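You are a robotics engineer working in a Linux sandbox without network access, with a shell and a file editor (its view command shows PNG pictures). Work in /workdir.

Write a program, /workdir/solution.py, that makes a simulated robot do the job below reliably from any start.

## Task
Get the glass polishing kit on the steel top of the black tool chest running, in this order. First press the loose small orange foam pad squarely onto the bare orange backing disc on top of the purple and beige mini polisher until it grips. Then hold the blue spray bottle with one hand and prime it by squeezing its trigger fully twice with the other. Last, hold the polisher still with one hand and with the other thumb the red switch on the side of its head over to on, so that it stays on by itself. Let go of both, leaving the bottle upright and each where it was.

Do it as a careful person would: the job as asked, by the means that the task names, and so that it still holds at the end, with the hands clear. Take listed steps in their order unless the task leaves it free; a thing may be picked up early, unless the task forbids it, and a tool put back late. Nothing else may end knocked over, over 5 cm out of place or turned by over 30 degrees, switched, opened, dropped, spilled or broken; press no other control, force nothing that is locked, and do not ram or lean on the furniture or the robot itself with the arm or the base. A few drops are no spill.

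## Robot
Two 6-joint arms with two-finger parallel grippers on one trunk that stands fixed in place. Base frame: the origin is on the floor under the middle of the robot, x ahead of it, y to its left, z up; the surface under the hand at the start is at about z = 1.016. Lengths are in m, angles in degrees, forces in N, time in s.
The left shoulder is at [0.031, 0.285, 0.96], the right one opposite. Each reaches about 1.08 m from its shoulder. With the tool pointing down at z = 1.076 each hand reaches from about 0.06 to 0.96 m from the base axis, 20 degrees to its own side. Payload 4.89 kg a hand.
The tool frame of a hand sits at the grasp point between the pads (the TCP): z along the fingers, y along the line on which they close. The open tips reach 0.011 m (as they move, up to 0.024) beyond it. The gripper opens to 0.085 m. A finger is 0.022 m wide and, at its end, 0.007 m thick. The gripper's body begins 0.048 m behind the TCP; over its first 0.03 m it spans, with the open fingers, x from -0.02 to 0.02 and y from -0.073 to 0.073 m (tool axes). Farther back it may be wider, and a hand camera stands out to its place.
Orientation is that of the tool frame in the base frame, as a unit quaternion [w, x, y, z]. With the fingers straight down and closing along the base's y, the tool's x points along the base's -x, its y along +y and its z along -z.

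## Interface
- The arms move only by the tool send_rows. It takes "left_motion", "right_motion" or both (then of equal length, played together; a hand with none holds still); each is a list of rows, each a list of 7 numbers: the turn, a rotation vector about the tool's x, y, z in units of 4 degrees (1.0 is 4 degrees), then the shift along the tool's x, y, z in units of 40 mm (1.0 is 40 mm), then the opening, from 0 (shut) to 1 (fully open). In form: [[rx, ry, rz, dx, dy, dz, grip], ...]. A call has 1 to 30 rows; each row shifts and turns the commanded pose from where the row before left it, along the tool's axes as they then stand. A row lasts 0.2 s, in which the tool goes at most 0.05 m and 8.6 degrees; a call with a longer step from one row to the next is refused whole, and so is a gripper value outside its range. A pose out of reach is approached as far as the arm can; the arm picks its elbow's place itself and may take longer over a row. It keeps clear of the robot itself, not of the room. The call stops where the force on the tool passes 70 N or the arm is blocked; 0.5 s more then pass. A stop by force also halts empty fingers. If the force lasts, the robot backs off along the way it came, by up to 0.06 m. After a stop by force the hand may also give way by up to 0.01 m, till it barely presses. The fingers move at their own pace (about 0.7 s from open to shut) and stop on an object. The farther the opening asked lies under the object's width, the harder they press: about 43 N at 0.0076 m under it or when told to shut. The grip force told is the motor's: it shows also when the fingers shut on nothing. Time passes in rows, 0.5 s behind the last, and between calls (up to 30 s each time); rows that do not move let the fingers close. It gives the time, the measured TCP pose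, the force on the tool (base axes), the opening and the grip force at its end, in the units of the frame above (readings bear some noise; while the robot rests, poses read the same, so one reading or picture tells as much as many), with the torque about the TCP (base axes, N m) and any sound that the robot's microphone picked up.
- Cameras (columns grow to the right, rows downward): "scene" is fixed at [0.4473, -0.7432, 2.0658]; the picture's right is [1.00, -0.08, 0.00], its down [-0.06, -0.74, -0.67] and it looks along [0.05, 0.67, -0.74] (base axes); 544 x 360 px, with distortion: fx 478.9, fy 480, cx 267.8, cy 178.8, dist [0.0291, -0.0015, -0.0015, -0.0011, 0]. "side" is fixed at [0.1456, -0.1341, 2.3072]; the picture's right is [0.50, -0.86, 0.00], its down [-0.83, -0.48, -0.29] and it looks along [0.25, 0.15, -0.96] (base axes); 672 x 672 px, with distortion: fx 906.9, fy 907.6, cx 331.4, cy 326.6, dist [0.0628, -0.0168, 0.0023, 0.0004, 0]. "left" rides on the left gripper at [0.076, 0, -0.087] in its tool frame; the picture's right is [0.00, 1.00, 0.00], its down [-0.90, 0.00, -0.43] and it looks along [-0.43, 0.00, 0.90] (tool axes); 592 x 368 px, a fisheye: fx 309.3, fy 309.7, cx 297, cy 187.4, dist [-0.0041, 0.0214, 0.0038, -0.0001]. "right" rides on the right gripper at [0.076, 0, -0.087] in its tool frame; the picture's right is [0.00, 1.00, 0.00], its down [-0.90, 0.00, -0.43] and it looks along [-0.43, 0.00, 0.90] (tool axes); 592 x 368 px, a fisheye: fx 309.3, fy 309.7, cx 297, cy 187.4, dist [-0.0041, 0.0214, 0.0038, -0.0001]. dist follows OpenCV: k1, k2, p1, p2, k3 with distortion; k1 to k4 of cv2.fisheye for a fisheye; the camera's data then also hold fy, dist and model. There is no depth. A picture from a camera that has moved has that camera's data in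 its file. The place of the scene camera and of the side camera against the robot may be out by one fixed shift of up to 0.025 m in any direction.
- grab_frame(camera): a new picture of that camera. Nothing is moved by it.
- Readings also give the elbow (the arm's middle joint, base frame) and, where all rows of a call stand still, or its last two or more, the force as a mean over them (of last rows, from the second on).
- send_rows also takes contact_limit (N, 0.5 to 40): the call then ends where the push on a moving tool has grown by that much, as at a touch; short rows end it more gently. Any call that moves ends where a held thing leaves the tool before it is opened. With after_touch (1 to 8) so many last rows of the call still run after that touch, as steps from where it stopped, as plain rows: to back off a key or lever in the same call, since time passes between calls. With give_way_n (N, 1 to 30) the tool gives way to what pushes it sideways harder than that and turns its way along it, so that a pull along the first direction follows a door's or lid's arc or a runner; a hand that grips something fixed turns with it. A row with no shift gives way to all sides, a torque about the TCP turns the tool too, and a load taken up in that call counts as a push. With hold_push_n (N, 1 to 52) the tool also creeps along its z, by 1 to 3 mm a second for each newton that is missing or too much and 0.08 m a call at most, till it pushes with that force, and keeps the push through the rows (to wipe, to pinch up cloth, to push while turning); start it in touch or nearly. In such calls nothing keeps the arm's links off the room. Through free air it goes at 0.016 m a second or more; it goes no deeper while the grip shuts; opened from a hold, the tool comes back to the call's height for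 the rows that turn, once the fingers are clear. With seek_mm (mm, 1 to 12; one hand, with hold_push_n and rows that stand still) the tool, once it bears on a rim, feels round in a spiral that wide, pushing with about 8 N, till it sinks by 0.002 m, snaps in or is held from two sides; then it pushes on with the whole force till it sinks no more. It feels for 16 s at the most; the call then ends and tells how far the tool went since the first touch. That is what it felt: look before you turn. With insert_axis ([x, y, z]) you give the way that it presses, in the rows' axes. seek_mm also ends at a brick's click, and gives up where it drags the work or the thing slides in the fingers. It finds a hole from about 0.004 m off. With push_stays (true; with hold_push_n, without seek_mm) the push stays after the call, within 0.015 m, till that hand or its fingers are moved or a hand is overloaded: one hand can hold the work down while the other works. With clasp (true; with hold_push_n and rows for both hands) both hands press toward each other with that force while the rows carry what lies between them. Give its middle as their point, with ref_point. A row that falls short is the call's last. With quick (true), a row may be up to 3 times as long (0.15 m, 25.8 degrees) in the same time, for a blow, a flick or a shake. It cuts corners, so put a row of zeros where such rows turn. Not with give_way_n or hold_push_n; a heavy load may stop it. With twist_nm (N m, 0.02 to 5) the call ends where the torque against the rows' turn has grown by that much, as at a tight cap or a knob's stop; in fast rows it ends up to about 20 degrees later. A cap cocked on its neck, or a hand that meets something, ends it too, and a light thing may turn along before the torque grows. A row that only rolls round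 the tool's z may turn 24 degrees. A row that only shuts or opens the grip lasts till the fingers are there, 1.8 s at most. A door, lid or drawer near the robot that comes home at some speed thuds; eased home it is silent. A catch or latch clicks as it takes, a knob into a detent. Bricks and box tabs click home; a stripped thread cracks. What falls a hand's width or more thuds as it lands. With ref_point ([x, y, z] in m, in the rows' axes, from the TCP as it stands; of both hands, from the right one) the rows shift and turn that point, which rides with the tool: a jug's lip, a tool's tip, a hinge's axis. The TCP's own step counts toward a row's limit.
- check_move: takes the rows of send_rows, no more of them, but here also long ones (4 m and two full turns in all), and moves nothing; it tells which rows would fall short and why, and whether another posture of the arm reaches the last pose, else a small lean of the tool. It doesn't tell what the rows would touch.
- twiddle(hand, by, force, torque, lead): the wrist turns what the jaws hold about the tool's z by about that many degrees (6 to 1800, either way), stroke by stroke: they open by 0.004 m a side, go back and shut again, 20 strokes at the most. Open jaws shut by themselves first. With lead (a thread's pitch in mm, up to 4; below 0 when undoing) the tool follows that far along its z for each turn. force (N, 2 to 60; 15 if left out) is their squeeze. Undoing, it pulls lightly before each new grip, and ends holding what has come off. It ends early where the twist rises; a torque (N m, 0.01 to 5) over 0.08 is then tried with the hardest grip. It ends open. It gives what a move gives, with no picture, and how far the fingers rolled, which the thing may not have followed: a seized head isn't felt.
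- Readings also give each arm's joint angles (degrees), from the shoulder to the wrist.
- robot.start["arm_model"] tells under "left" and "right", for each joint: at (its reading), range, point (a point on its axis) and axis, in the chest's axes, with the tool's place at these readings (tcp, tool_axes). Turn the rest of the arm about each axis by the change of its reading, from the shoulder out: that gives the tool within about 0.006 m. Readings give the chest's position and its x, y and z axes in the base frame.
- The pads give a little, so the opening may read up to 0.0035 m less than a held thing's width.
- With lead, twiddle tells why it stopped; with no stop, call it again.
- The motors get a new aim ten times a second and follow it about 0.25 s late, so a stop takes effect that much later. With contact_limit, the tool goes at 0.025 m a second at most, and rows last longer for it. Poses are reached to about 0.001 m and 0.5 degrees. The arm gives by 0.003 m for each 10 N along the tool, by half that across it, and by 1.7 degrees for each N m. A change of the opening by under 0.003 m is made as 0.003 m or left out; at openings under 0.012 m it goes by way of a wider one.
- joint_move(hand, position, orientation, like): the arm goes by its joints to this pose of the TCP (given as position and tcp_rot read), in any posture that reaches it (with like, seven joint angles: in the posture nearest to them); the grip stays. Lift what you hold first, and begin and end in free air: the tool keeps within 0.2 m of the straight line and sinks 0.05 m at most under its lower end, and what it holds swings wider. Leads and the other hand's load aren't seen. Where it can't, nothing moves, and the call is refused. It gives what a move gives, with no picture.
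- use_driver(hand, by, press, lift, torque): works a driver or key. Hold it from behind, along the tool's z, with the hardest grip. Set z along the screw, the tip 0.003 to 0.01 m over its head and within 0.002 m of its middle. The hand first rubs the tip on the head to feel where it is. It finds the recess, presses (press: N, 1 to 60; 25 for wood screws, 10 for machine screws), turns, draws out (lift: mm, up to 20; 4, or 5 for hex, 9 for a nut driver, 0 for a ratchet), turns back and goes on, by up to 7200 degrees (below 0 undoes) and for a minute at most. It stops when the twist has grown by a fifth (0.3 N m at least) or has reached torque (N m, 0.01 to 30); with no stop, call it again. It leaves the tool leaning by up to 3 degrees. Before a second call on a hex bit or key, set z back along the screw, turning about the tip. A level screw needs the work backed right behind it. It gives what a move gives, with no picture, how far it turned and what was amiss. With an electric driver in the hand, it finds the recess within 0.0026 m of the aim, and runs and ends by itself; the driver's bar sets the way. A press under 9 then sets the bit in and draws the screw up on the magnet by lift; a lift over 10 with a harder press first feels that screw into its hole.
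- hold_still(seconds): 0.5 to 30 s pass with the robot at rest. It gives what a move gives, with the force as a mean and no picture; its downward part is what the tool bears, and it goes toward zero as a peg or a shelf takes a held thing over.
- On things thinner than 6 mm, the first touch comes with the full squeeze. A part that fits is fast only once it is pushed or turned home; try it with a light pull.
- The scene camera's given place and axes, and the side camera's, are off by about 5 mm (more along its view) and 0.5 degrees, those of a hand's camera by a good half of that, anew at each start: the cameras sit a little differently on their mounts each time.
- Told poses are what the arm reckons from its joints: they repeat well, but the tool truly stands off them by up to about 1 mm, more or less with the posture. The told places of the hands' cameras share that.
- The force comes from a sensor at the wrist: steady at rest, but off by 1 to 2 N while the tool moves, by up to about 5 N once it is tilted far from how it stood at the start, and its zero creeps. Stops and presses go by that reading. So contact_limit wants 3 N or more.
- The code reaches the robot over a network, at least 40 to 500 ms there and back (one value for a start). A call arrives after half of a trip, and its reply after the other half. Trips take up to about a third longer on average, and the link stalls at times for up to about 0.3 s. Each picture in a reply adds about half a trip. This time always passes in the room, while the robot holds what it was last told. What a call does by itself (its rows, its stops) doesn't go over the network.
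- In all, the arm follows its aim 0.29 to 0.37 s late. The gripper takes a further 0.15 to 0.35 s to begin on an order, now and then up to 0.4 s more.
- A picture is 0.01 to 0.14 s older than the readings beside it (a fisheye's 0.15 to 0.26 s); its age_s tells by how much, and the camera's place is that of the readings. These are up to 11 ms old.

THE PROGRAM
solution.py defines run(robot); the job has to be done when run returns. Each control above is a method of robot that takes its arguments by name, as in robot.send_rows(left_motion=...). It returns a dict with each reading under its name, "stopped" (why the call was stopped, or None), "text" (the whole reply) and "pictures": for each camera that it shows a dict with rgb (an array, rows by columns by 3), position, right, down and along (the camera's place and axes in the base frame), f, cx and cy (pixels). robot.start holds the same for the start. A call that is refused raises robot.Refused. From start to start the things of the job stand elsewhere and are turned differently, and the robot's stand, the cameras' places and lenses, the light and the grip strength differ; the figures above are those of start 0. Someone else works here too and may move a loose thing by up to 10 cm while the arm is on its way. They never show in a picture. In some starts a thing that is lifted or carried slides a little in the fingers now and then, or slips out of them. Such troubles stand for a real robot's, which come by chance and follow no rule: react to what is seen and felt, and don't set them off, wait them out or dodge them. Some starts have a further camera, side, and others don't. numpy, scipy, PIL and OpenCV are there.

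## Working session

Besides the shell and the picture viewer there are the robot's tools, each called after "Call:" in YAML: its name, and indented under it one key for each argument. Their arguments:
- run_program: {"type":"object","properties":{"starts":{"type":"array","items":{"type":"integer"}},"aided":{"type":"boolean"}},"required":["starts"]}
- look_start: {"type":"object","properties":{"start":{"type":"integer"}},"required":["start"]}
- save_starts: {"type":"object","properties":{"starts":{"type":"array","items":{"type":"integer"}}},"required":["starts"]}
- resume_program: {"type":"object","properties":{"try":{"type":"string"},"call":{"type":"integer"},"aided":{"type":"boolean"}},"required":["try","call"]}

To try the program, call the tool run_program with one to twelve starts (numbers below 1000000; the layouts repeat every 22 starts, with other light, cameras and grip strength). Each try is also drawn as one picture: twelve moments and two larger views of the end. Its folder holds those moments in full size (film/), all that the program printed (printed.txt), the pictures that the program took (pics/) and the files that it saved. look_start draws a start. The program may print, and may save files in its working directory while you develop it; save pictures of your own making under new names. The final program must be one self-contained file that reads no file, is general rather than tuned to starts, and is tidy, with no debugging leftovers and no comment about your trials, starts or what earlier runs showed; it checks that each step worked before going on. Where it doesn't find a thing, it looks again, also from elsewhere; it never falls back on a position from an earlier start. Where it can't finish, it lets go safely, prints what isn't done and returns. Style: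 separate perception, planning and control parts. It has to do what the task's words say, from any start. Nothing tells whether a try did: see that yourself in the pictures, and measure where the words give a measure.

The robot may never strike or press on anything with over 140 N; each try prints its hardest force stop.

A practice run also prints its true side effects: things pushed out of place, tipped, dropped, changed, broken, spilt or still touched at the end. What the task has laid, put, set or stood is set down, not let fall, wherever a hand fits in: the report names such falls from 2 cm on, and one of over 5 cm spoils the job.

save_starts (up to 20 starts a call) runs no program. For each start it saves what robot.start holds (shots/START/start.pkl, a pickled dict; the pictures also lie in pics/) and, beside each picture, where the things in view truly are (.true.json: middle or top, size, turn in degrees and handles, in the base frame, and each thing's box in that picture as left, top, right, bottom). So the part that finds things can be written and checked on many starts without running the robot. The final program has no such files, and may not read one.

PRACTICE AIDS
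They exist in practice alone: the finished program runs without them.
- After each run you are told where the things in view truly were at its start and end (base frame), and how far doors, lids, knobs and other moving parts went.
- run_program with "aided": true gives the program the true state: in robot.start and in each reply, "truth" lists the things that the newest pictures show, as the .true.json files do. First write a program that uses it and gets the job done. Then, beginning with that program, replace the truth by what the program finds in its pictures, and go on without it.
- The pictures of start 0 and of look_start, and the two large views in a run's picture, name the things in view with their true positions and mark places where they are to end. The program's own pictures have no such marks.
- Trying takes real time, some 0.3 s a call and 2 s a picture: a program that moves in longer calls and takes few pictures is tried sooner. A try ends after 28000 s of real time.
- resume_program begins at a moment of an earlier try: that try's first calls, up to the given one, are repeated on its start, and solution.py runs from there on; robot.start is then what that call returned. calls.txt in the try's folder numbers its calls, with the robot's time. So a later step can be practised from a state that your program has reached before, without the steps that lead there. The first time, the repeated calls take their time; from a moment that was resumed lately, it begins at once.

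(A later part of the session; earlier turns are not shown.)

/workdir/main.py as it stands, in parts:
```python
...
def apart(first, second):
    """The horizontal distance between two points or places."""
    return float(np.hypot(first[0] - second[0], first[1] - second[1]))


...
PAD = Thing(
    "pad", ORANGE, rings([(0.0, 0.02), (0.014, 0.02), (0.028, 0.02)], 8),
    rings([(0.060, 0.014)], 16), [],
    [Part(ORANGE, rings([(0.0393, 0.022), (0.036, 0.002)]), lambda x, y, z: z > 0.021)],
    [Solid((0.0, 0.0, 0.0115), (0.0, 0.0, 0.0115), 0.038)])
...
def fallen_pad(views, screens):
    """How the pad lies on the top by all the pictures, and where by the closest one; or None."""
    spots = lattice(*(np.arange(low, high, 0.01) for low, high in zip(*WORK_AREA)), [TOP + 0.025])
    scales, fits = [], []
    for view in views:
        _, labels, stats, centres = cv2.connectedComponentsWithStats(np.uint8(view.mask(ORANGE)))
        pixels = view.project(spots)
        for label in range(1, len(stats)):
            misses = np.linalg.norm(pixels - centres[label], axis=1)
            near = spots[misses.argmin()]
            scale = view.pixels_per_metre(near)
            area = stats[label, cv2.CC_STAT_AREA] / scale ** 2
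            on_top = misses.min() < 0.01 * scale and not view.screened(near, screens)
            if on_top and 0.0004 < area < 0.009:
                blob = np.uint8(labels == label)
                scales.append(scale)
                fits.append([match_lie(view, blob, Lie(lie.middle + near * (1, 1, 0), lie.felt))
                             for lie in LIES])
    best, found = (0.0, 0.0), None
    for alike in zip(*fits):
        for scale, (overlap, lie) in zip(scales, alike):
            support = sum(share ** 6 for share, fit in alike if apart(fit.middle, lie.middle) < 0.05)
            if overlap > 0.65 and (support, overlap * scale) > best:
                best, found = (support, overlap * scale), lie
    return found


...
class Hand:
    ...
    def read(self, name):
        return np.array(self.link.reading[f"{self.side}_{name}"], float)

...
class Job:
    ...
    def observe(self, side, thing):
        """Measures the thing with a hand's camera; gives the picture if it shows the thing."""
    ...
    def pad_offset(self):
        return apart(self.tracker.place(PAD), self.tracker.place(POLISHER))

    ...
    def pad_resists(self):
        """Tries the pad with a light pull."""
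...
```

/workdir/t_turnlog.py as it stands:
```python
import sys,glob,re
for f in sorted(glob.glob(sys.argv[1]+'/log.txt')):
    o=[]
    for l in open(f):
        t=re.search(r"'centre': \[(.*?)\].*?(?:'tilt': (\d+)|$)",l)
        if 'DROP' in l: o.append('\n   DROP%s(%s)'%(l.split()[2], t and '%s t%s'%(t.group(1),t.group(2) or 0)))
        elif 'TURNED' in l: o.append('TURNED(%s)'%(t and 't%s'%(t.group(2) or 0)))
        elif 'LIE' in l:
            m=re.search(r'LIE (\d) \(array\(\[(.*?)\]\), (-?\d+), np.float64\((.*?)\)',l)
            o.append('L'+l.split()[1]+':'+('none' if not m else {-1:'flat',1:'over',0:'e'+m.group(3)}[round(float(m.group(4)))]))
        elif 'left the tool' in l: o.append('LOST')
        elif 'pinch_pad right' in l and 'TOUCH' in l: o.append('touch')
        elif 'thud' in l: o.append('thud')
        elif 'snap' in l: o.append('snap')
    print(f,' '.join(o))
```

```bash
cd /workdir && python3 - <<'EOF'
p='main.py'; s=open(p).read()
a='''            support = sum(share ** 6 for share, fit in alike if apart(fit.middle, lie.middle) < 0.05)
'''
assert a in s
s=s.replace(a,'''            support = sum(fit ** 6 for fit, seen in alike if apart(seen.middle, lie.middle) < 0.05)
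''')
open(p,'w').write(s)
EOF
cat >> probe_drop.py <<'EOF'
_press = Job.press_pad
def press_pad(self):
    a = self.pad_resists(); self.observe("right", PAD); print("resists before", a, "offset %.1f" % (1e3 * self.pad_offset()))
    r = _press(self); b = self.pad_resists(); self.observe("right", PAD)
    print("press", r, "resists after", b, "offset %.1f" % (1e3 * self.pad_offset()), self.link.sounds[-2:]); return r
Job.press_pad = press_pad
EOF
cat main.py dev_suffix.py probe_drop.py > solution.py && python3 -c "import solution" && echo ok; cp main.py main_v7.py
```

```text
ok
```

Call:
run_program:
  starts: [0,2,6,18,102,120]
  aided: true

```text
start 0: the program ran to its end; ended at 110 s after 67 calls; force stops 0; side effects: none; picture: runs/024_start0/film.png
truly, at the start (base frame, m): mini polisher backing plate middle [0.6, -0.07, 1.108], turned to 0.0 degrees (shut 0.0, open 360.0); glass cleaner spray bottle middle [0.468, 0.251, 1.128], turned 35.0 degrees; spray trigger middle [0.44, 0.231, 1.192], turned to -0.0 degrees (shut 0.0, open 18.0); mini polisher middle [0.6, 0.03, 1.058], turned -90.0 degrees; mini polisher switch middle [0.559, -0.07, 1.046], turned to -7.0 degrees (shut -7.0, open 7.0); pack charge button middle [0.588, 0.151, 1.12], slid to -0.0 (shut 0.0, open 0.003); chest key middle [0.47, -0.259, 1.02], turned -90.0 degrees; battery pack two middle [0.6, 0.121, 1.088], turned -90.0 degrees; mini polisher speed dial middle [0.6, 0.191, 1.038], turned to 0.0 degrees (shut 0.0, open 135.0); chest lock knob middle [0.379, -0.035, 0.947], turned to 0.0 degrees (shut 0.0, open 90.0); small cutting pad middle [0.76, -0.2, 1.027], turned -90.0 degrees
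truly, at the end (base frame, m): mini polisher backing plate middle [0.601, -0.07, 1.108], turned to 0.0 degrees (shut 0.0, open 360.0); glass cleaner spray bottle middle [0.468, 0.251, 1.128], turned 35.0 degrees; spray trigger middle [0.44, 0.231, 1.192], turned to -0.0 degrees (shut 0.0, open 18.0); mini polisher middle [0.6, 0.03, 1.058], turned -90.0 degrees; mini polisher switch middle [0.56, -0.07, 1.046], turned to -7.0 degrees (shut -7.0, open 7.0); chest key middle [0.47, -0.259, 1.02], turned -90.0 degrees; pack charge button middle [0.588, 0.151, 1.12], slid to -0.0 (shut 0.0, open 0.003); small cutting pad middle [0.601, -0.07, 1.125], turned -90.0 degrees; battery pack two middle [0.6, 0.121, 1.088], turned -90.0 degrees; mini polisher speed dial middle [0.6, 0.19, 1.038], turned to 0.0 degrees (shut 0.0, open 135.0); chest lock knob middle [0.379, -0.035, 0.947], turned to 0.0 degrees (shut 0.0, open 90.0)
truly, parts that move: mini polisher backing plate turns from 0 (shut) to 360 (open) degrees: 0 at the start, 0 to 0 on the way, 0 at the end; spray trigger turns from 0 (shut) to 18 (open) degrees: -0 at the start, -0 to -0 on the way, -0 at the end; mini polisher switch turns from -7 (shut) to 7 (open) degrees: -7 at the start, -7 to -7 on the way, -7 at the end; pack charge button slides from 0 (shut) to 3 (open) mm: -0 at the start, -0 to -0 on the way, -0 at the end; mini polisher speed dial turns from 0 (shut) to 135 (open) degrees: 0 at the start, 0 to 0 on the way, 0 at the end; chest lock knob turns from 0 (shut) to 90 (open) degrees: 0 at the start, 0 to 0 on the way, 0 at the end; tablet power key slides from 0 (shut) to 3 (open) mm: -0 at the start, -0 to -0 on the way, -0 at the end; wide top chest drawer slides from 0 (shut) to 464 (open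) mm: 0 at the start, 0 to 0 on the way, 0 at the end
resists before False offset 0.7
press True resists after False offset 0.2 ['snap']
fitted

start 2: the program ran to its end; ended at 159 s after 113 calls; force stops 0; side effects: none; picture: runs/024_start2/film.png
truly, at the start (base frame, m): mini polisher backing plate middle [0.65, -0.02, 1.108], turned to 0.0 degrees (shut 0.0, open 360.0); glass cleaner spray bottle middle [0.552, 0.28, 1.128], turned 105.0 degrees; spray trigger middle [0.561, 0.246, 1.192], turned to -0.0 degrees (shut 0.0, open 18.0); mini polisher middle [0.65, 0.08, 1.058], turned -90.0 degrees; mini polisher switch middle [0.609, -0.02, 1.046], turned to -7.0 degrees (shut -7.0, open 7.0); chest key middle [0.52, -0.209, 1.02], turned -90.0 degrees; pack charge button middle [0.638, 0.201, 1.12], slid to -0.0 (shut 0.0, open 0.003); chest lock knob middle [0.429, 0.015, 0.947], turned to 0.0 degrees (shut 0.0, open 90.0); battery pack two middle [0.65, 0.171, 1.088], turned -90.0 degrees; mini polisher speed dial middle [0.65, 0.241, 1.038], turned to 0.0 degrees (shut 0.0, open 135.0); small cutting pad middle [0.81, -0.15, 1.027], turned -90.0 degrees
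truly, at the end (base frame, m): mini polisher backing plate middle [0.65, -0.02, 1.108], turned to 1.0 degrees (shut 0.0, open 360.0); glass cleaner spray bottle middle [0.552, 0.28, 1.128], turned 105.0 degrees; spray trigger middle [0.561, 0.246, 1.192], turned to -0.0 degrees (shut 0.0, open 18.0); mini polisher middle [0.65, 0.081, 1.058], turned -90.0 degrees; mini polisher switch middle [0.609, -0.02, 1.046], turned to -7.0 degrees (shut -7.0, open 7.0); chest key middle [0.52, -0.209, 1.02], turned -90.0 degrees; pack charge button middle [0.638, 0.201, 1.12], slid to -0.0 (shut 0.0, open 0.003); battery pack two middle [0.65, 0.171, 1.088], turned -90.0 degrees; mini polisher speed dial middle [0.65, 0.241, 1.038], turned to 0.0 degrees (shut 0.0, open 135.0); small cutting pad middle [0.65, -0.02, 1.125], turned -132.0 degrees
truly, parts that move: mini polisher backing plate turns from 0 (shut) to 360 (open) degrees: 0 at the start, -0.1 to 1.1 on the way, 1 at the end; spray trigger turns from 0 (shut) to 18 (open) degrees: -0 at the start, -0 to -0 on the way, -0 at the end; mini polisher switch turns from -7 (shut) to 7 (open) degrees: -7 at the start, -7 to -7 on the way, -7 at the end; pack charge button slides from 0 (shut) to 3 (open) mm: -0 at the start, -0 to -0 on the way, -0 at the end; chest lock knob turns from 0 (shut) to 90 (open) degrees: 0 at the start, 0 to 0 on the way, 0 at the end; mini polisher speed dial turns from 0 (shut) to 135 (open) degrees: 0 at the start, 0 to 0 on the way, 0 at the end; tablet power key slides from 0 (shut) to 3 (open) mm: -0 at the start, -0 to -0 on the way, -0 at the end; wide top chest drawer slides from 0 (shut) to 464 (open) mm: 0 at the start, 0 to 0 on the way, 0 at the end
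resists before False offset 0.5
press True resists after False offset 0.4 ['snap']
fitted

start 6: the program ran to its end; ended at 108 s after 68 calls; force stops 0; side effects: none; picture: runs/024_start6/film.png
truly, at the start (base frame, m): mini polisher backing plate middle [0.7, -0.02, 1.108], turned to 0.0 degrees (shut 0.0, open 360.0); glass cleaner spray bottle middle [0.593, 0.212, 1.128], turned 65.0 degrees; spray trigger middle [0.578, 0.181, 1.192], turned to -0.0 degrees (shut 0.0, open 18.0); mini polisher middle [0.7, 0.081, 1.058], turned -90.0 degrees; mini polisher switch middle [0.659, -0.02, 1.046], turned to -7.0 degrees (shut -7.0, open 7.0); chest key middle [0.57, -0.208, 1.02], turned -90.0 degrees; pack charge button middle [0.688, 0.201, 1.12], slid to -0.0 (shut 0.0, open 0.003); chest lock knob middle [0.479, 0.015, 0.947], turned to 0.0 degrees (shut 0.0, open 90.0); battery pack two middle [0.7, 0.171, 1.088], turned -90.0 degrees; mini polisher speed dial middle [0.7, 0.241, 1.038], turned to 0.0 degrees (shut 0.0, open 135.0)
truly, at the end (base frame, m): mini polisher backing plate middle [0.701, -0.021, 1.108], turned to 0.3 degrees (shut 0.0, open 360.0); glass cleaner spray bottle middle [0.593, 0.212, 1.128], turned 65.0 degrees; spray trigger middle [0.578, 0.181, 1.192], turned to -0.0 degrees (shut 0.0, open 18.0); mini polisher middle [0.701, 0.08, 1.058], turned -90.0 degrees; mini polisher switch middle [0.66, -0.021, 1.046], turned to -7.0 degrees (shut -7.0, open 7.0); chest key middle [0.57, -0.208, 1.02], turned -90.0 degrees; pack charge button middle [0.688, 0.2, 1.12], slid to -0.0 (shut 0.0, open 0.003); battery pack two middle [0.7, 0.17, 1.088], turned -90.0 degrees
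truly, parts that move: mini polisher backing plate turns from 0 (shut) to 360 (open) degrees: 0 at the start, 0 to 0.3 on the way, 0.3 at the end; spray trigger turns from 0 (shut) to 18 (open) degrees: -0 at the start, -0 to -0 on the way, -0 at the end; mini polisher switch turns from -7 (shut) to 7 (open) degrees: -7 at the start, -7 to -7 on the way, -7 at the end; pack charge button slides from 0 (shut) to 3 (open) mm: -0 at the start, -0 to -0 on the way, -0 at the end; chest lock knob turns from 0 (shut) to 90 (open) degrees: 0 at the start, 0 to 0 on the way, 0 at the end; mini polisher speed dial turns from 0 (shut) to 135 (open) degrees: 0 at the start, 0 to 0 on the way, 0 at the end; tablet power key slides from 0 (shut) to 3 (open) mm: -0 at the start, -0 to -0 on the way, -0 at the end; wide top chest drawer slides from 0 (shut) to 464 (open) mm: 0 at the start, 0 to 0 on the way, 0 at the end
resists before False offset 1.3
press True resists after False offset 1.0 ['snap']
fitted

start 18: the program ran to its end; ended at 219 s after 161 calls; force stops 0; side effects: none; picture: runs/024_start18/film.png
truly, at the start (base frame, m): mini polisher backing plate middle [0.7, -0.07, 1.108], turned to 0.0 degrees (shut 0.0, open 360.0); glass cleaner spray bottle middle [0.651, 0.283, 1.128], turned 99.0 degrees; spray trigger middle [0.657, 0.249, 1.192], turned to -0.0 degrees (shut 0.0, open 18.0); mini polisher middle [0.7, 0.031, 1.058], turned -90.0 degrees; mini polisher switch middle [0.659, -0.07, 1.046], turned to -7.0 degrees (shut -7.0, open 7.0); pack charge button middle [0.688, 0.151, 1.12], slid to -0.0 (shut 0.0, open 0.003); chest key middle [0.57, -0.258, 1.02], turned -90.0 degrees; battery pack two middle [0.7, 0.121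, 1.088], turned -90.0 degrees; chest lock knob middle [0.479, -0.035, 0.947], turned to 0.0 degrees (shut 0.0, open 90.0); mini polisher speed dial middle [0.7, 0.191, 1.038], turned to 0.0 degrees (shut 0.0, open 135.0)
truly, at the end (base frame, m): mini polisher backing plate middle [0.701, -0.07, 1.108], turned to 0.3 degrees (shut 0.0, open 360.0); glass cleaner spray bottle middle [0.651, 0.283, 1.128], turned 99.0 degrees; spray trigger middle [0.657, 0.249, 1.192], turned to -0.0 degrees (shut 0.0, open 18.0); mini polisher middle [0.7, 0.031, 1.058], turned -90.0 degrees; mini polisher switch middle [0.66, -0.07, 1.046], turned to -7.0 degrees (shut -7.0, open 7.0); chest key middle [0.57, -0.258, 1.02], turned -90.0 degrees; pack charge button middle [0.688, 0.151, 1.12], slid to -0.0 (shut 0.0, open 0.003); small cutting pad middle [0.701, -0.07, 1.125], turned 26.0 degrees
truly, parts that move: mini polisher backing plate turns from 0 (shut) to 360 (open) degrees: 0 at the start, 0 to 0.3 on the way, 0.3 at the end; spray trigger turns from 0 (shut) to 18 (open) degrees: -0 at the start, -0 to -0 on the way, -0 at the end; mini polisher switch turns from -7 (shut) to 7 (open) degrees: -7 at the start, -7 to -7 on the way, -7 at the end; pack charge button slides from 0 (shut) to 3 (open) mm: -0 at the start, -0 to -0 on the way, -0 at the end; chest lock knob turns from 0 (shut) to 90 (open) degrees: 0 at the start, 0 to 0 on the way, 0 at the end; mini polisher speed dial turns from 0 (shut) to 135 (open) degrees: 0 at the start, 0 to 0 on the way, 0 at the end; tablet power key slides from 0 (shut) to 3 (open) mm: -0 at the start, -0 to -0 on the way, -0 at the end; wide top chest drawer slides from 0 (shut) to 464 (open) mm: 0 at the start, 0 to 0 on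 the way, 0 at the end
resists before False offset 0.5
press True resists after False offset 0.3 ['snap']
fitted

start 102: the program ran to its end; ended at 221 s after 166 calls; force stops 0; side effects: none; picture: runs/024_start102/film.png
truly, at the start (base frame, m): mini polisher backing plate middle [0.7, -0.07, 1.108], turned to 0.0 degrees (shut 0.0, open 360.0); glass cleaner spray bottle middle [0.608, 0.129, 1.128], turned 100.0 degrees; spray trigger middle [0.614, 0.095, 1.192], turned to -0.0 degrees (shut 0.0, open 18.0); mini polisher middle [0.7, 0.03, 1.058], turned -90.0 degrees; mini polisher switch middle [0.659, -0.07, 1.046], turned to -7.0 degrees (shut -7.0, open 7.0); pack charge button middle [0.688, 0.151, 1.12], slid to -0.0 (shut 0.0, open 0.003); battery pack two middle [0.7, 0.121, 1.088], turned -90.0 degrees; mini polisher speed dial middle [0.7, 0.191, 1.038], turned to 0.0 degrees (shut 0.0, open 135.0); chest lock knob middle [0.479, -0.035, 0.947], turned to 0.0 degrees (shut 0.0, open 90.0); chest key middle [0.57, -0.259, 1.02], turned -90.0 degrees
truly, at the end (base frame, m): mini polisher backing plate middle [0.699, -0.07, 1.108], turned to 0.9 degrees (shut 0.0, open 360.0); glass cleaner spray bottle middle [0.608, 0.129, 1.128], turned 100.0 degrees; spray trigger middle [0.614, 0.095, 1.192], turned to -0.0 degrees (shut 0.0, open 18.0); mini polisher middle [0.7, 0.031, 1.058], turned -90.0 degrees; mini polisher switch middle [0.658, -0.069, 1.046], turned to -7.0 degrees (shut -7.0, open 7.0); chest key middle [0.57, -0.259, 1.02], turned -90.0 degrees; pack charge button middle [0.688, 0.151, 1.12], slid to -0.0 (shut 0.0, open 0.003); small cutting pad middle [0.699, -0.07, 1.125], turned -129.0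 degrees
truly, parts that move: mini polisher backing plate turns from 0 (shut) to 360 (open) degrees: 0 at the start, -0.1 to 0.9 on the way, 0.9 at the end; spray trigger turns from 0 (shut) to 18 (open) degrees: -0 at the start, -0 to -0 on the way, -0 at the end; mini polisher switch turns from -7 (shut) to 7 (open) degrees: -7 at the start, -7 to -7 on the way, -7 at the end; pack charge button slides from 0 (shut) to 3 (open) mm: -0 at the start, -0 to -0 on the way, -0 at the end; mini polisher speed dial turns from 0 (shut) to 135 (open) degrees: 0 at the start, 0 to 0 on the way, 0 at the end; chest lock knob turns from 0 (shut) to 90 (open) degrees: 0 at the start, 0 to 0 on the way, 0 at the end; tablet power key slides from 0 (shut) to 3 (open) mm: -0 at the start, -0 to -0 on the way, -0 at the end; wide top chest drawer slides from 0 (shut) to 464 (open) mm: 0 at the start, 0 to 0 on the way, 0 at the end
resists before False offset 0.2
press True resists after False offset 0.6 ['snap']
fitted

start 120: the program ran to its end; ended at 118 s after 66 calls; force stops 0; side effects: none; picture: runs/024_start120/film.png
truly, at the start (base frame, m): mini polisher backing plate middle [0.65, -0.12, 1.108], turned to 0.0 degrees (shut 0.0, open 360.0); glass cleaner spray bottle middle [0.513, 0.216, 1.128], turned 57.0 degrees; spray trigger middle [0.494, 0.187, 1.192], turned to -0.0 degrees (shut 0.0, open 18.0); mini polisher middle [0.65, -0.019, 1.058], turned -90.0 degrees; mini polisher switch middle [0.609, -0.12, 1.046], turned to -7.0 degrees (shut -7.0, open 7.0); chest key middle [0.52, -0.308, 1.02], turned -90.0 degrees; pack charge button middle [0.638, 0.101, 1.12], slid to -0.0 (shut 0.0, open 0.003); battery pack two middle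 [0.65, 0.071, 1.088], turned -90.0 degrees; mini polisher speed dial middle [0.65, 0.141, 1.038], turned to 0.0 degrees (shut 0.0, open 135.0); chest lock knob middle [0.429, -0.085, 0.947], turned to 0.0 degrees (shut 0.0, open 90.0); small cutting pad middle [0.81, -0.25, 1.027], turned -90.0 degrees
truly, at the end (base frame, m): mini polisher backing plate middle [0.65, -0.12, 1.108], turned to 0.4 degrees (shut 0.0, open 360.0); glass cleaner spray bottle middle [0.513, 0.216, 1.128], turned 57.0 degrees; spray trigger middle [0.494, 0.187, 1.192], turned to -0.0 degrees (shut 0.0, open 18.0); mini polisher middle [0.65, -0.02, 1.058], turned -90.0 degrees; mini polisher switch middle [0.609, -0.12, 1.046], turned to -7.0 degrees (shut -7.0, open 7.0); chest key middle [0.52, -0.308, 1.02], turned -90.0 degrees; small cutting pad middle [0.65, -0.12, 1.125], turned -90.0 degrees; chest lock knob middle [0.429, -0.085, 0.947], turned to 0.0 degrees (shut 0.0, open 90.0); pack charge button middle [0.638, 0.101, 1.12], slid to -0.0 (shut 0.0, open 0.003)
truly, parts that move: mini polisher backing plate turns from 0 (shut) to 360 (open) degrees: 0 at the start, 0 to 0.4 on the way, 0.4 at the end; spray trigger turns from 0 (shut) to 18 (open) degrees: -0 at the start, -0 to -0 on the way, -0 at the end; mini polisher switch turns from -7 (shut) to 7 (open) degrees: -7 at the start, -7 to -7 on the way, -7 at the end; pack charge button slides from 0 (shut) to 3 (open) mm: -0 at the start, -0 to -0 on the way, -0 at the end; mini polisher speed dial turns from 0 (shut) to 135 (open) degrees: 0 at the start, 0 to 0 on the way, 0 at the end; chest lock knob turns from 0 (shut) to 90 (open) degrees: 0 at the start, 0 to 0 on the way, 0 at the end; tablet power key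 slides from 0 (shut) to 3 (open) mm: -0 at the start, -0 to -0 on the way, -0 at the end; wide top chest drawer slides from 0 (shut) to 464 (open) mm: 0 at the start, 0 to 0 on the way, 0 at the end
resists before False offset 0.8
press True resists after False offset 1.0 ['snap']
fitted
```

```bash
cd /workdir && python3 t_turnlog.py 'runs/024_*' | cut -c1-200; for s in 0 18; do grep -E "pad_resists|press_pad right n2" runs/024_start$s/log.txt | sed 's/fit_pad>press_pad>//' | cut -c1-130; echo; done
```

```text
runs/024_start0/log.txt 
   DROP25(0.62, -0.086, 1.124 t0) snap
runs/024_start102/log.txt 
   DROP67(0.814, -0.155, 1.027 t180) L4:over L5:over L6:over TURNED(t0) L4:flat L5:flat 
   DROP69(0.818, -0.164, 1.027 t180) L4:over L5:over L6:over TURNED(t0) L4:flat L5:flat 
   DROP23(0.718, -0.085, 1.124 t0) snap
runs/024_start120/log.txt 
   DROP21(0.666, -0.134, 1.124 t0) snap
runs/024_start18/log.txt 
   DROP45(0.748, -0.304, 1.054 t90) L4:e176 L5:e176 TURNED(t0) L4:flat L5:flat 
   DROP61(0.713, -0.17, 1.054 t90) L4:e144 L5:e144 TURNED(t0) L4:flat L5:flat 
   DROP18(0.714, -0.082, 1.124 t0) snap
runs/024_start2/log.txt 
   DROP65(0.756, -0.1, 1.027 t180) L4:over L5:over TURNED(t0) L4:flat L5:flat 
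   DROP11(0.659, -0.026, 1.124 t0) snap
runs/024_start6/log.txt 
   DROP29(0.723, -0.04, 1.124 t0) snap
#37 t62.5 pad_resists right n3  p[ 0.5996 -0.0702  1.1389] f[-0.2 -0.3  0.3] w0.0852 g0.1  
#38 t64.9 pad_resists right n1  p[ 0.5994 -0.0702  1.1401] f[ 0.2 -0.1  3.3] w0.0536 g12.0  
#39 t66.4 pad_resists right n3  p[ 0.5996 -0.07    1.1408] f[ 0.  -0.2  0. ] w0.0536 g12.0  
#40 t67.9 pad_resists right n3  p[ 0.5994 -0.0699  1.1421] f[-0.1  0.   0.2] w0.0536 g11.7  
#41 t69.4 pad_resists right n3  p[ 0.5995 -0.0702  1.1429] f[-0.1 -0.1  0.2] w0.0536 g11.6  
#42 t70.9 pad_resists right n3  p[ 0.5996 -0.07    1.1437] f[-0.2  0.1  0.1] w0.0536 g11.7  
#43 t72.4 pad_resists right n3  p[ 0.5998 -0.07    1.1399] f[-0.3  0.   3.6] w0.0536 g12.0  
#44 t74.1 pad_resists right n1  p[ 0.5998 -0.0699  1.1389] f[-0.4 -0.4  0.4] w0.0852 g0.1  
#45 t75.5 pad_resists right n3  p[ 0.5984 -0.0702  1.1682] f[-0.5 -0.3  0.2] w0.0852 g0.0  
#49 t84.0 press_pad right n28 {'contact_limit': 22.0} p[ 0.5991 -0.0703  1.1599] f[-1.1 -0.4  1.6] w0.0000 g33.5 stopped in row 19
#53 t89.5 pad_resists right n3  p[ 0.5995 -0.0701  1.1397] f[-0.2 -0.2  1.2] w0.0852 g0.1  
#54 t92.1 pad_resists right n1  p[ 0.599  -0.0703  1.1442] f[ 0.2 -0.2 11. ] w0.0540 g13.7  
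#55 t93.5 pad_resists right n3  p[ 0.599  -0.0703  1.1442] f[0.3 0.  6.7] w0.0540 g12.9  
#56 t95.7 pad_resists right n3  p[ 0.599  -0.0703  1.1442] f[0.3 0.2 4.7] w0.0540 g12.7  
#57 t97.2 pad_resists right n3  p[ 0.5991 -0.0703  1.1443] f[-2.6 -0.2  2.7] w0.0536 g12.5  
#58 t98.7 pad_resists right n3  p[ 0.5991 -0.0703  1.1443] f[ 0.  -0.3  0.4] w0.0536 g11.3  
#59 t100.2 pad_resists right n3  p[ 0.599  -0.0703  1.1442] f[-0.5 -0.4 10.3] w0.0540 g13.3  
#60 t102.3 pad_resists right n1  p[ 0.599  -0.0703  1.1443] f[ 0.1 -0.2  0.1] w0.0852 g0.0  
#61 t103.8 pad_resists right n3  p[ 0.5997 -0.07    1.1703] f[-0.5 -0.5  0.3] w0.0852 g0.0  

#123 t176.0 pad_resists right n3  p[ 0.6989 -0.0698  1.1393] f[0.5 0.7 0.4] w0.0848 g0.0  
#124 t177.5 pad_resists right n1  p[ 0.6985 -0.0698  1.1408] f[-0.3  0.1  4.4] w0.0544 g11.2  
#125 t179.5 pad_resists right n3  p[ 0.6989 -0.0697  1.1412] f[-2.3 -0.9  1. ] w0.0531 g11.4  
#126 t180.8 pad_resists right n3  p[ 0.699  -0.0696  1.1424] f[-0.3 -0.1  0.2] w0.0531 g11.0  
#127 t182.2 pad_resists right n3  p[ 0.6988 -0.0698  1.1433] f[0.2 0.4 0.4] w0.0531 g10.6  
#128 t183.5 pad_resists right n3  p[ 0.6996 -0.0695  1.1444] f[0.3 0.  0.2] w0.0531 g10.2  
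#129 t184.8 pad_resists right n3  p[ 0.6994 -0.0695  1.1412] f[-0.7 -0.1  5.1] w0.0531 g11.2  
#130 t186.8 pad_resists right n1  p[ 0.6994 -0.0695  1.1413] f[-0.1  0.6  0.6] w0.0851 g0.1  
#131 t188.1 pad_resists right n3  p[ 0.699  -0.0685  1.1681] f[ 0.3 -0.1  0. ] w0.0851 g0.0  
#135 t195.8 press_pad right n28 {'contact_limit': 22.0} p[ 0.6989 -0.0689  1.1604] f[-0.5  0.6  1.6] w0.0000 g17.8 stopped in row 
#139 t200.6 pad_resists right n3  p[ 0.7    -0.0686  1.1392] f[0.4 0.4 0.9] w0.0851 g0.1  
#140 t203.0 pad_resists right n1  p[ 0.6994 -0.0694  1.1445] f[ 1.7  0.8 10.7] w0.0531 g12.7  
#141 t204.3 pad_resists right n3  p[ 0.6995 -0.0694  1.1443] f[-2.1 -0.8  6.9] w0.0536 g12.4  
#142 t205.7 pad_resists right n3  p[ 0.6995 -0.0694  1.1444] f[-2.2 -1.   4.8] w0.0536 g11.8  
#143 t207.0 pad_resists right n3  p[ 0.6995 -0.0694  1.1444] f[-2.7 -1.   2.9] w0.0536 g11.2  
#144 t208.3 pad_resists right n3  p[ 0.6996 -0.0694  1.1444] f[-2.4 -0.9  0.7] w0.0531 g11.2  
#145 t209.7 pad_resists right n3  p[ 0.6995 -0.0694  1.1443] f[ 1.2  0.5 10.4] w0.0536 g12.0  
#146 t211.6 pad_resists right n1  p[ 0.6995 -0.0694  1.1444] f[0.4 0.4 0.2] w0.0848 g0.0  
#147 t212.9 pad_resists right n3  p[ 0.7    -0.0694  1.1707] f[0.4 0.3 0.1] w0.0848 g0.0  
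```

```bash
cd /workdir && ls && cat probe_drop.py && grep -n "def pad_resists" -A32 main.py
```

```text
build.sh
camlib.py
colstat.py
data.py
dev_suffix.py
exp_head.py
exp_last_aided.py
kin.py
main.py
main_v1.py
main_v2.py
main_v3.py
main_v4.py
main_v5.py
main_v6.py
main_v7.py
mont.py
pics
plan_all.sh
probe_drop.py
probe_grip.py
probe_move.py
runs
sheet.py
shots
solution.py
start0
summ.py
t_all.py
t_body.py
t_body2.py
t_body3.py
t_bot.py
t_dims.py
t_fit.py
t_fixed.py
t_fore.py
t_held.py
t_hold.py
t_jump.py
t_lie.py
t_pad.py
t_padbias.py
t_plan.py
t_spot.py
t_sw.py
t_turn.py
t_turnlog.py
tools_list.py
v


# ---- development: open the fingers on the last leg to the disc ----
_todo = []
_carry = Job.carry
def _truth(job):
    out = []
    for c in ("right", "scene"):
        T = job.link.robot.grab_frame(camera=c)["truth"]; out += T["things"] if isinstance(T, dict) else T
    return [{k: v for k, v in t.items() if k not in ("box", "name")} for t in out if t["name"] == "small cutting pad"][:1]
def carry(self, goal):
    if _todo and _who().endswith("lay_pad") and apart(self.right.aim.position, goal.position) > 0.09:
        d = _todo.pop(0)
        way = unit(self.right.aim.position - goal.position)
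        self.right.travel([moved(goal, d * way)], 0.025)
        self.right.grip(OPEN); self.right.grip(OPEN)
        _log("   DROP at %.0f mm" % (1e3 * d), _truth(self))
        raise Slipped
    return _carry(self, goal)
Job.carry = carry
def run(robot):
    job = Job(robot)
    r = np.random.default_rng(int(np.asarray(robot.start["pictures"]["scene"]["rgb"], np.int64).sum()))
    _todo.extend(r.uniform(0.01, 0.072, 3))
    try:
        job.survey(); job.fit_pad(); print("fitted")
    except Unfinished as e:
        print("stopped", e)
    job.withdraw()
_fallen = fallen_pad
def fallen_pad(views, screens):
    lie = _fallen(views, screens)
    _log("   LIE", len(views), lie and (lie.middle, round(bearing(lie.felt)), lie.felt[2])); return lie
_turn_pad = Job.turn_pad
def turn_pad(self, lie):
    _turn_pad(self, lie); _log("   TURNED", _truth(self))
Job.turn_pad = turn_pad
_press = Job.press_pad
def press_pad(self):
    a = self.pad_resists(); self.observe("right", PAD); print("resists before", a, "offset %.1f" % (1e3 * self.pad_offset()))
    r = _press(self); b = self.pad_resists(); self.observe("right", PAD)
    print("press", r, "resists after", b, "offset %.1f" % (1e3 * self.pad_offset()), self.link.sounds[-2:]); return r
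Job.press_pad = press_pad
1325:    def pad_resists(self):
1326-        """Tries the pad with a light pull."""
1327-        hand, over = self.right, self.right.aim
1328-        low = Pose(self.tracker.place(PAD)[:3] + (PAD_HEIGHT + 0.001) * UP, over.axes)
1329-        hand.travel([low])
1330-        idle = hand.read("force")[2]
1331-        hand.grip(PAD_GRIP)
1332-        for lift in (0.002, 0.003, 0.004, 0.005):
1333-            hand.move([moved(low, lift * UP)])
1334-            resists = hand.read("force")[2] < idle - 3.0
1335-            if resists:
1336-                break
1337-        hand.move([low])
1338-        hand.grip(OPEN)
1339-        hand.travel([over])
1340-        return resists
1341-
1342-    def hold(self, side, thing, point, grasp, distance, width, stations):
1343-        """Closes a hand on the thing where it stands."""
1344-        hand = self.hands[side]
1345-        for _ in range(4):
1346-            self.close_in(side, thing, stations + [lambda: backed(grasp(), distance)])
1347-            goal = grasp()
1348-            if not self.attain(side, backed(goal, distance - 0.005)):
1349-                continue
1350-            self.holder, self.run_up = hand, backed(goal, distance)
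1351-            touched = hand.feel(goal, 5.0)
1352-            if not hand.arrived():
1353-                self.planner.bar(side, goal)
1354-            elif not touched:
1355-                hand.grip(width - 0.010)
1356-                if hand.grips(width - 0.006, width + 0.005, 12.0):
1357-                    self.tracker.centre_in(thing, goal, point)
```

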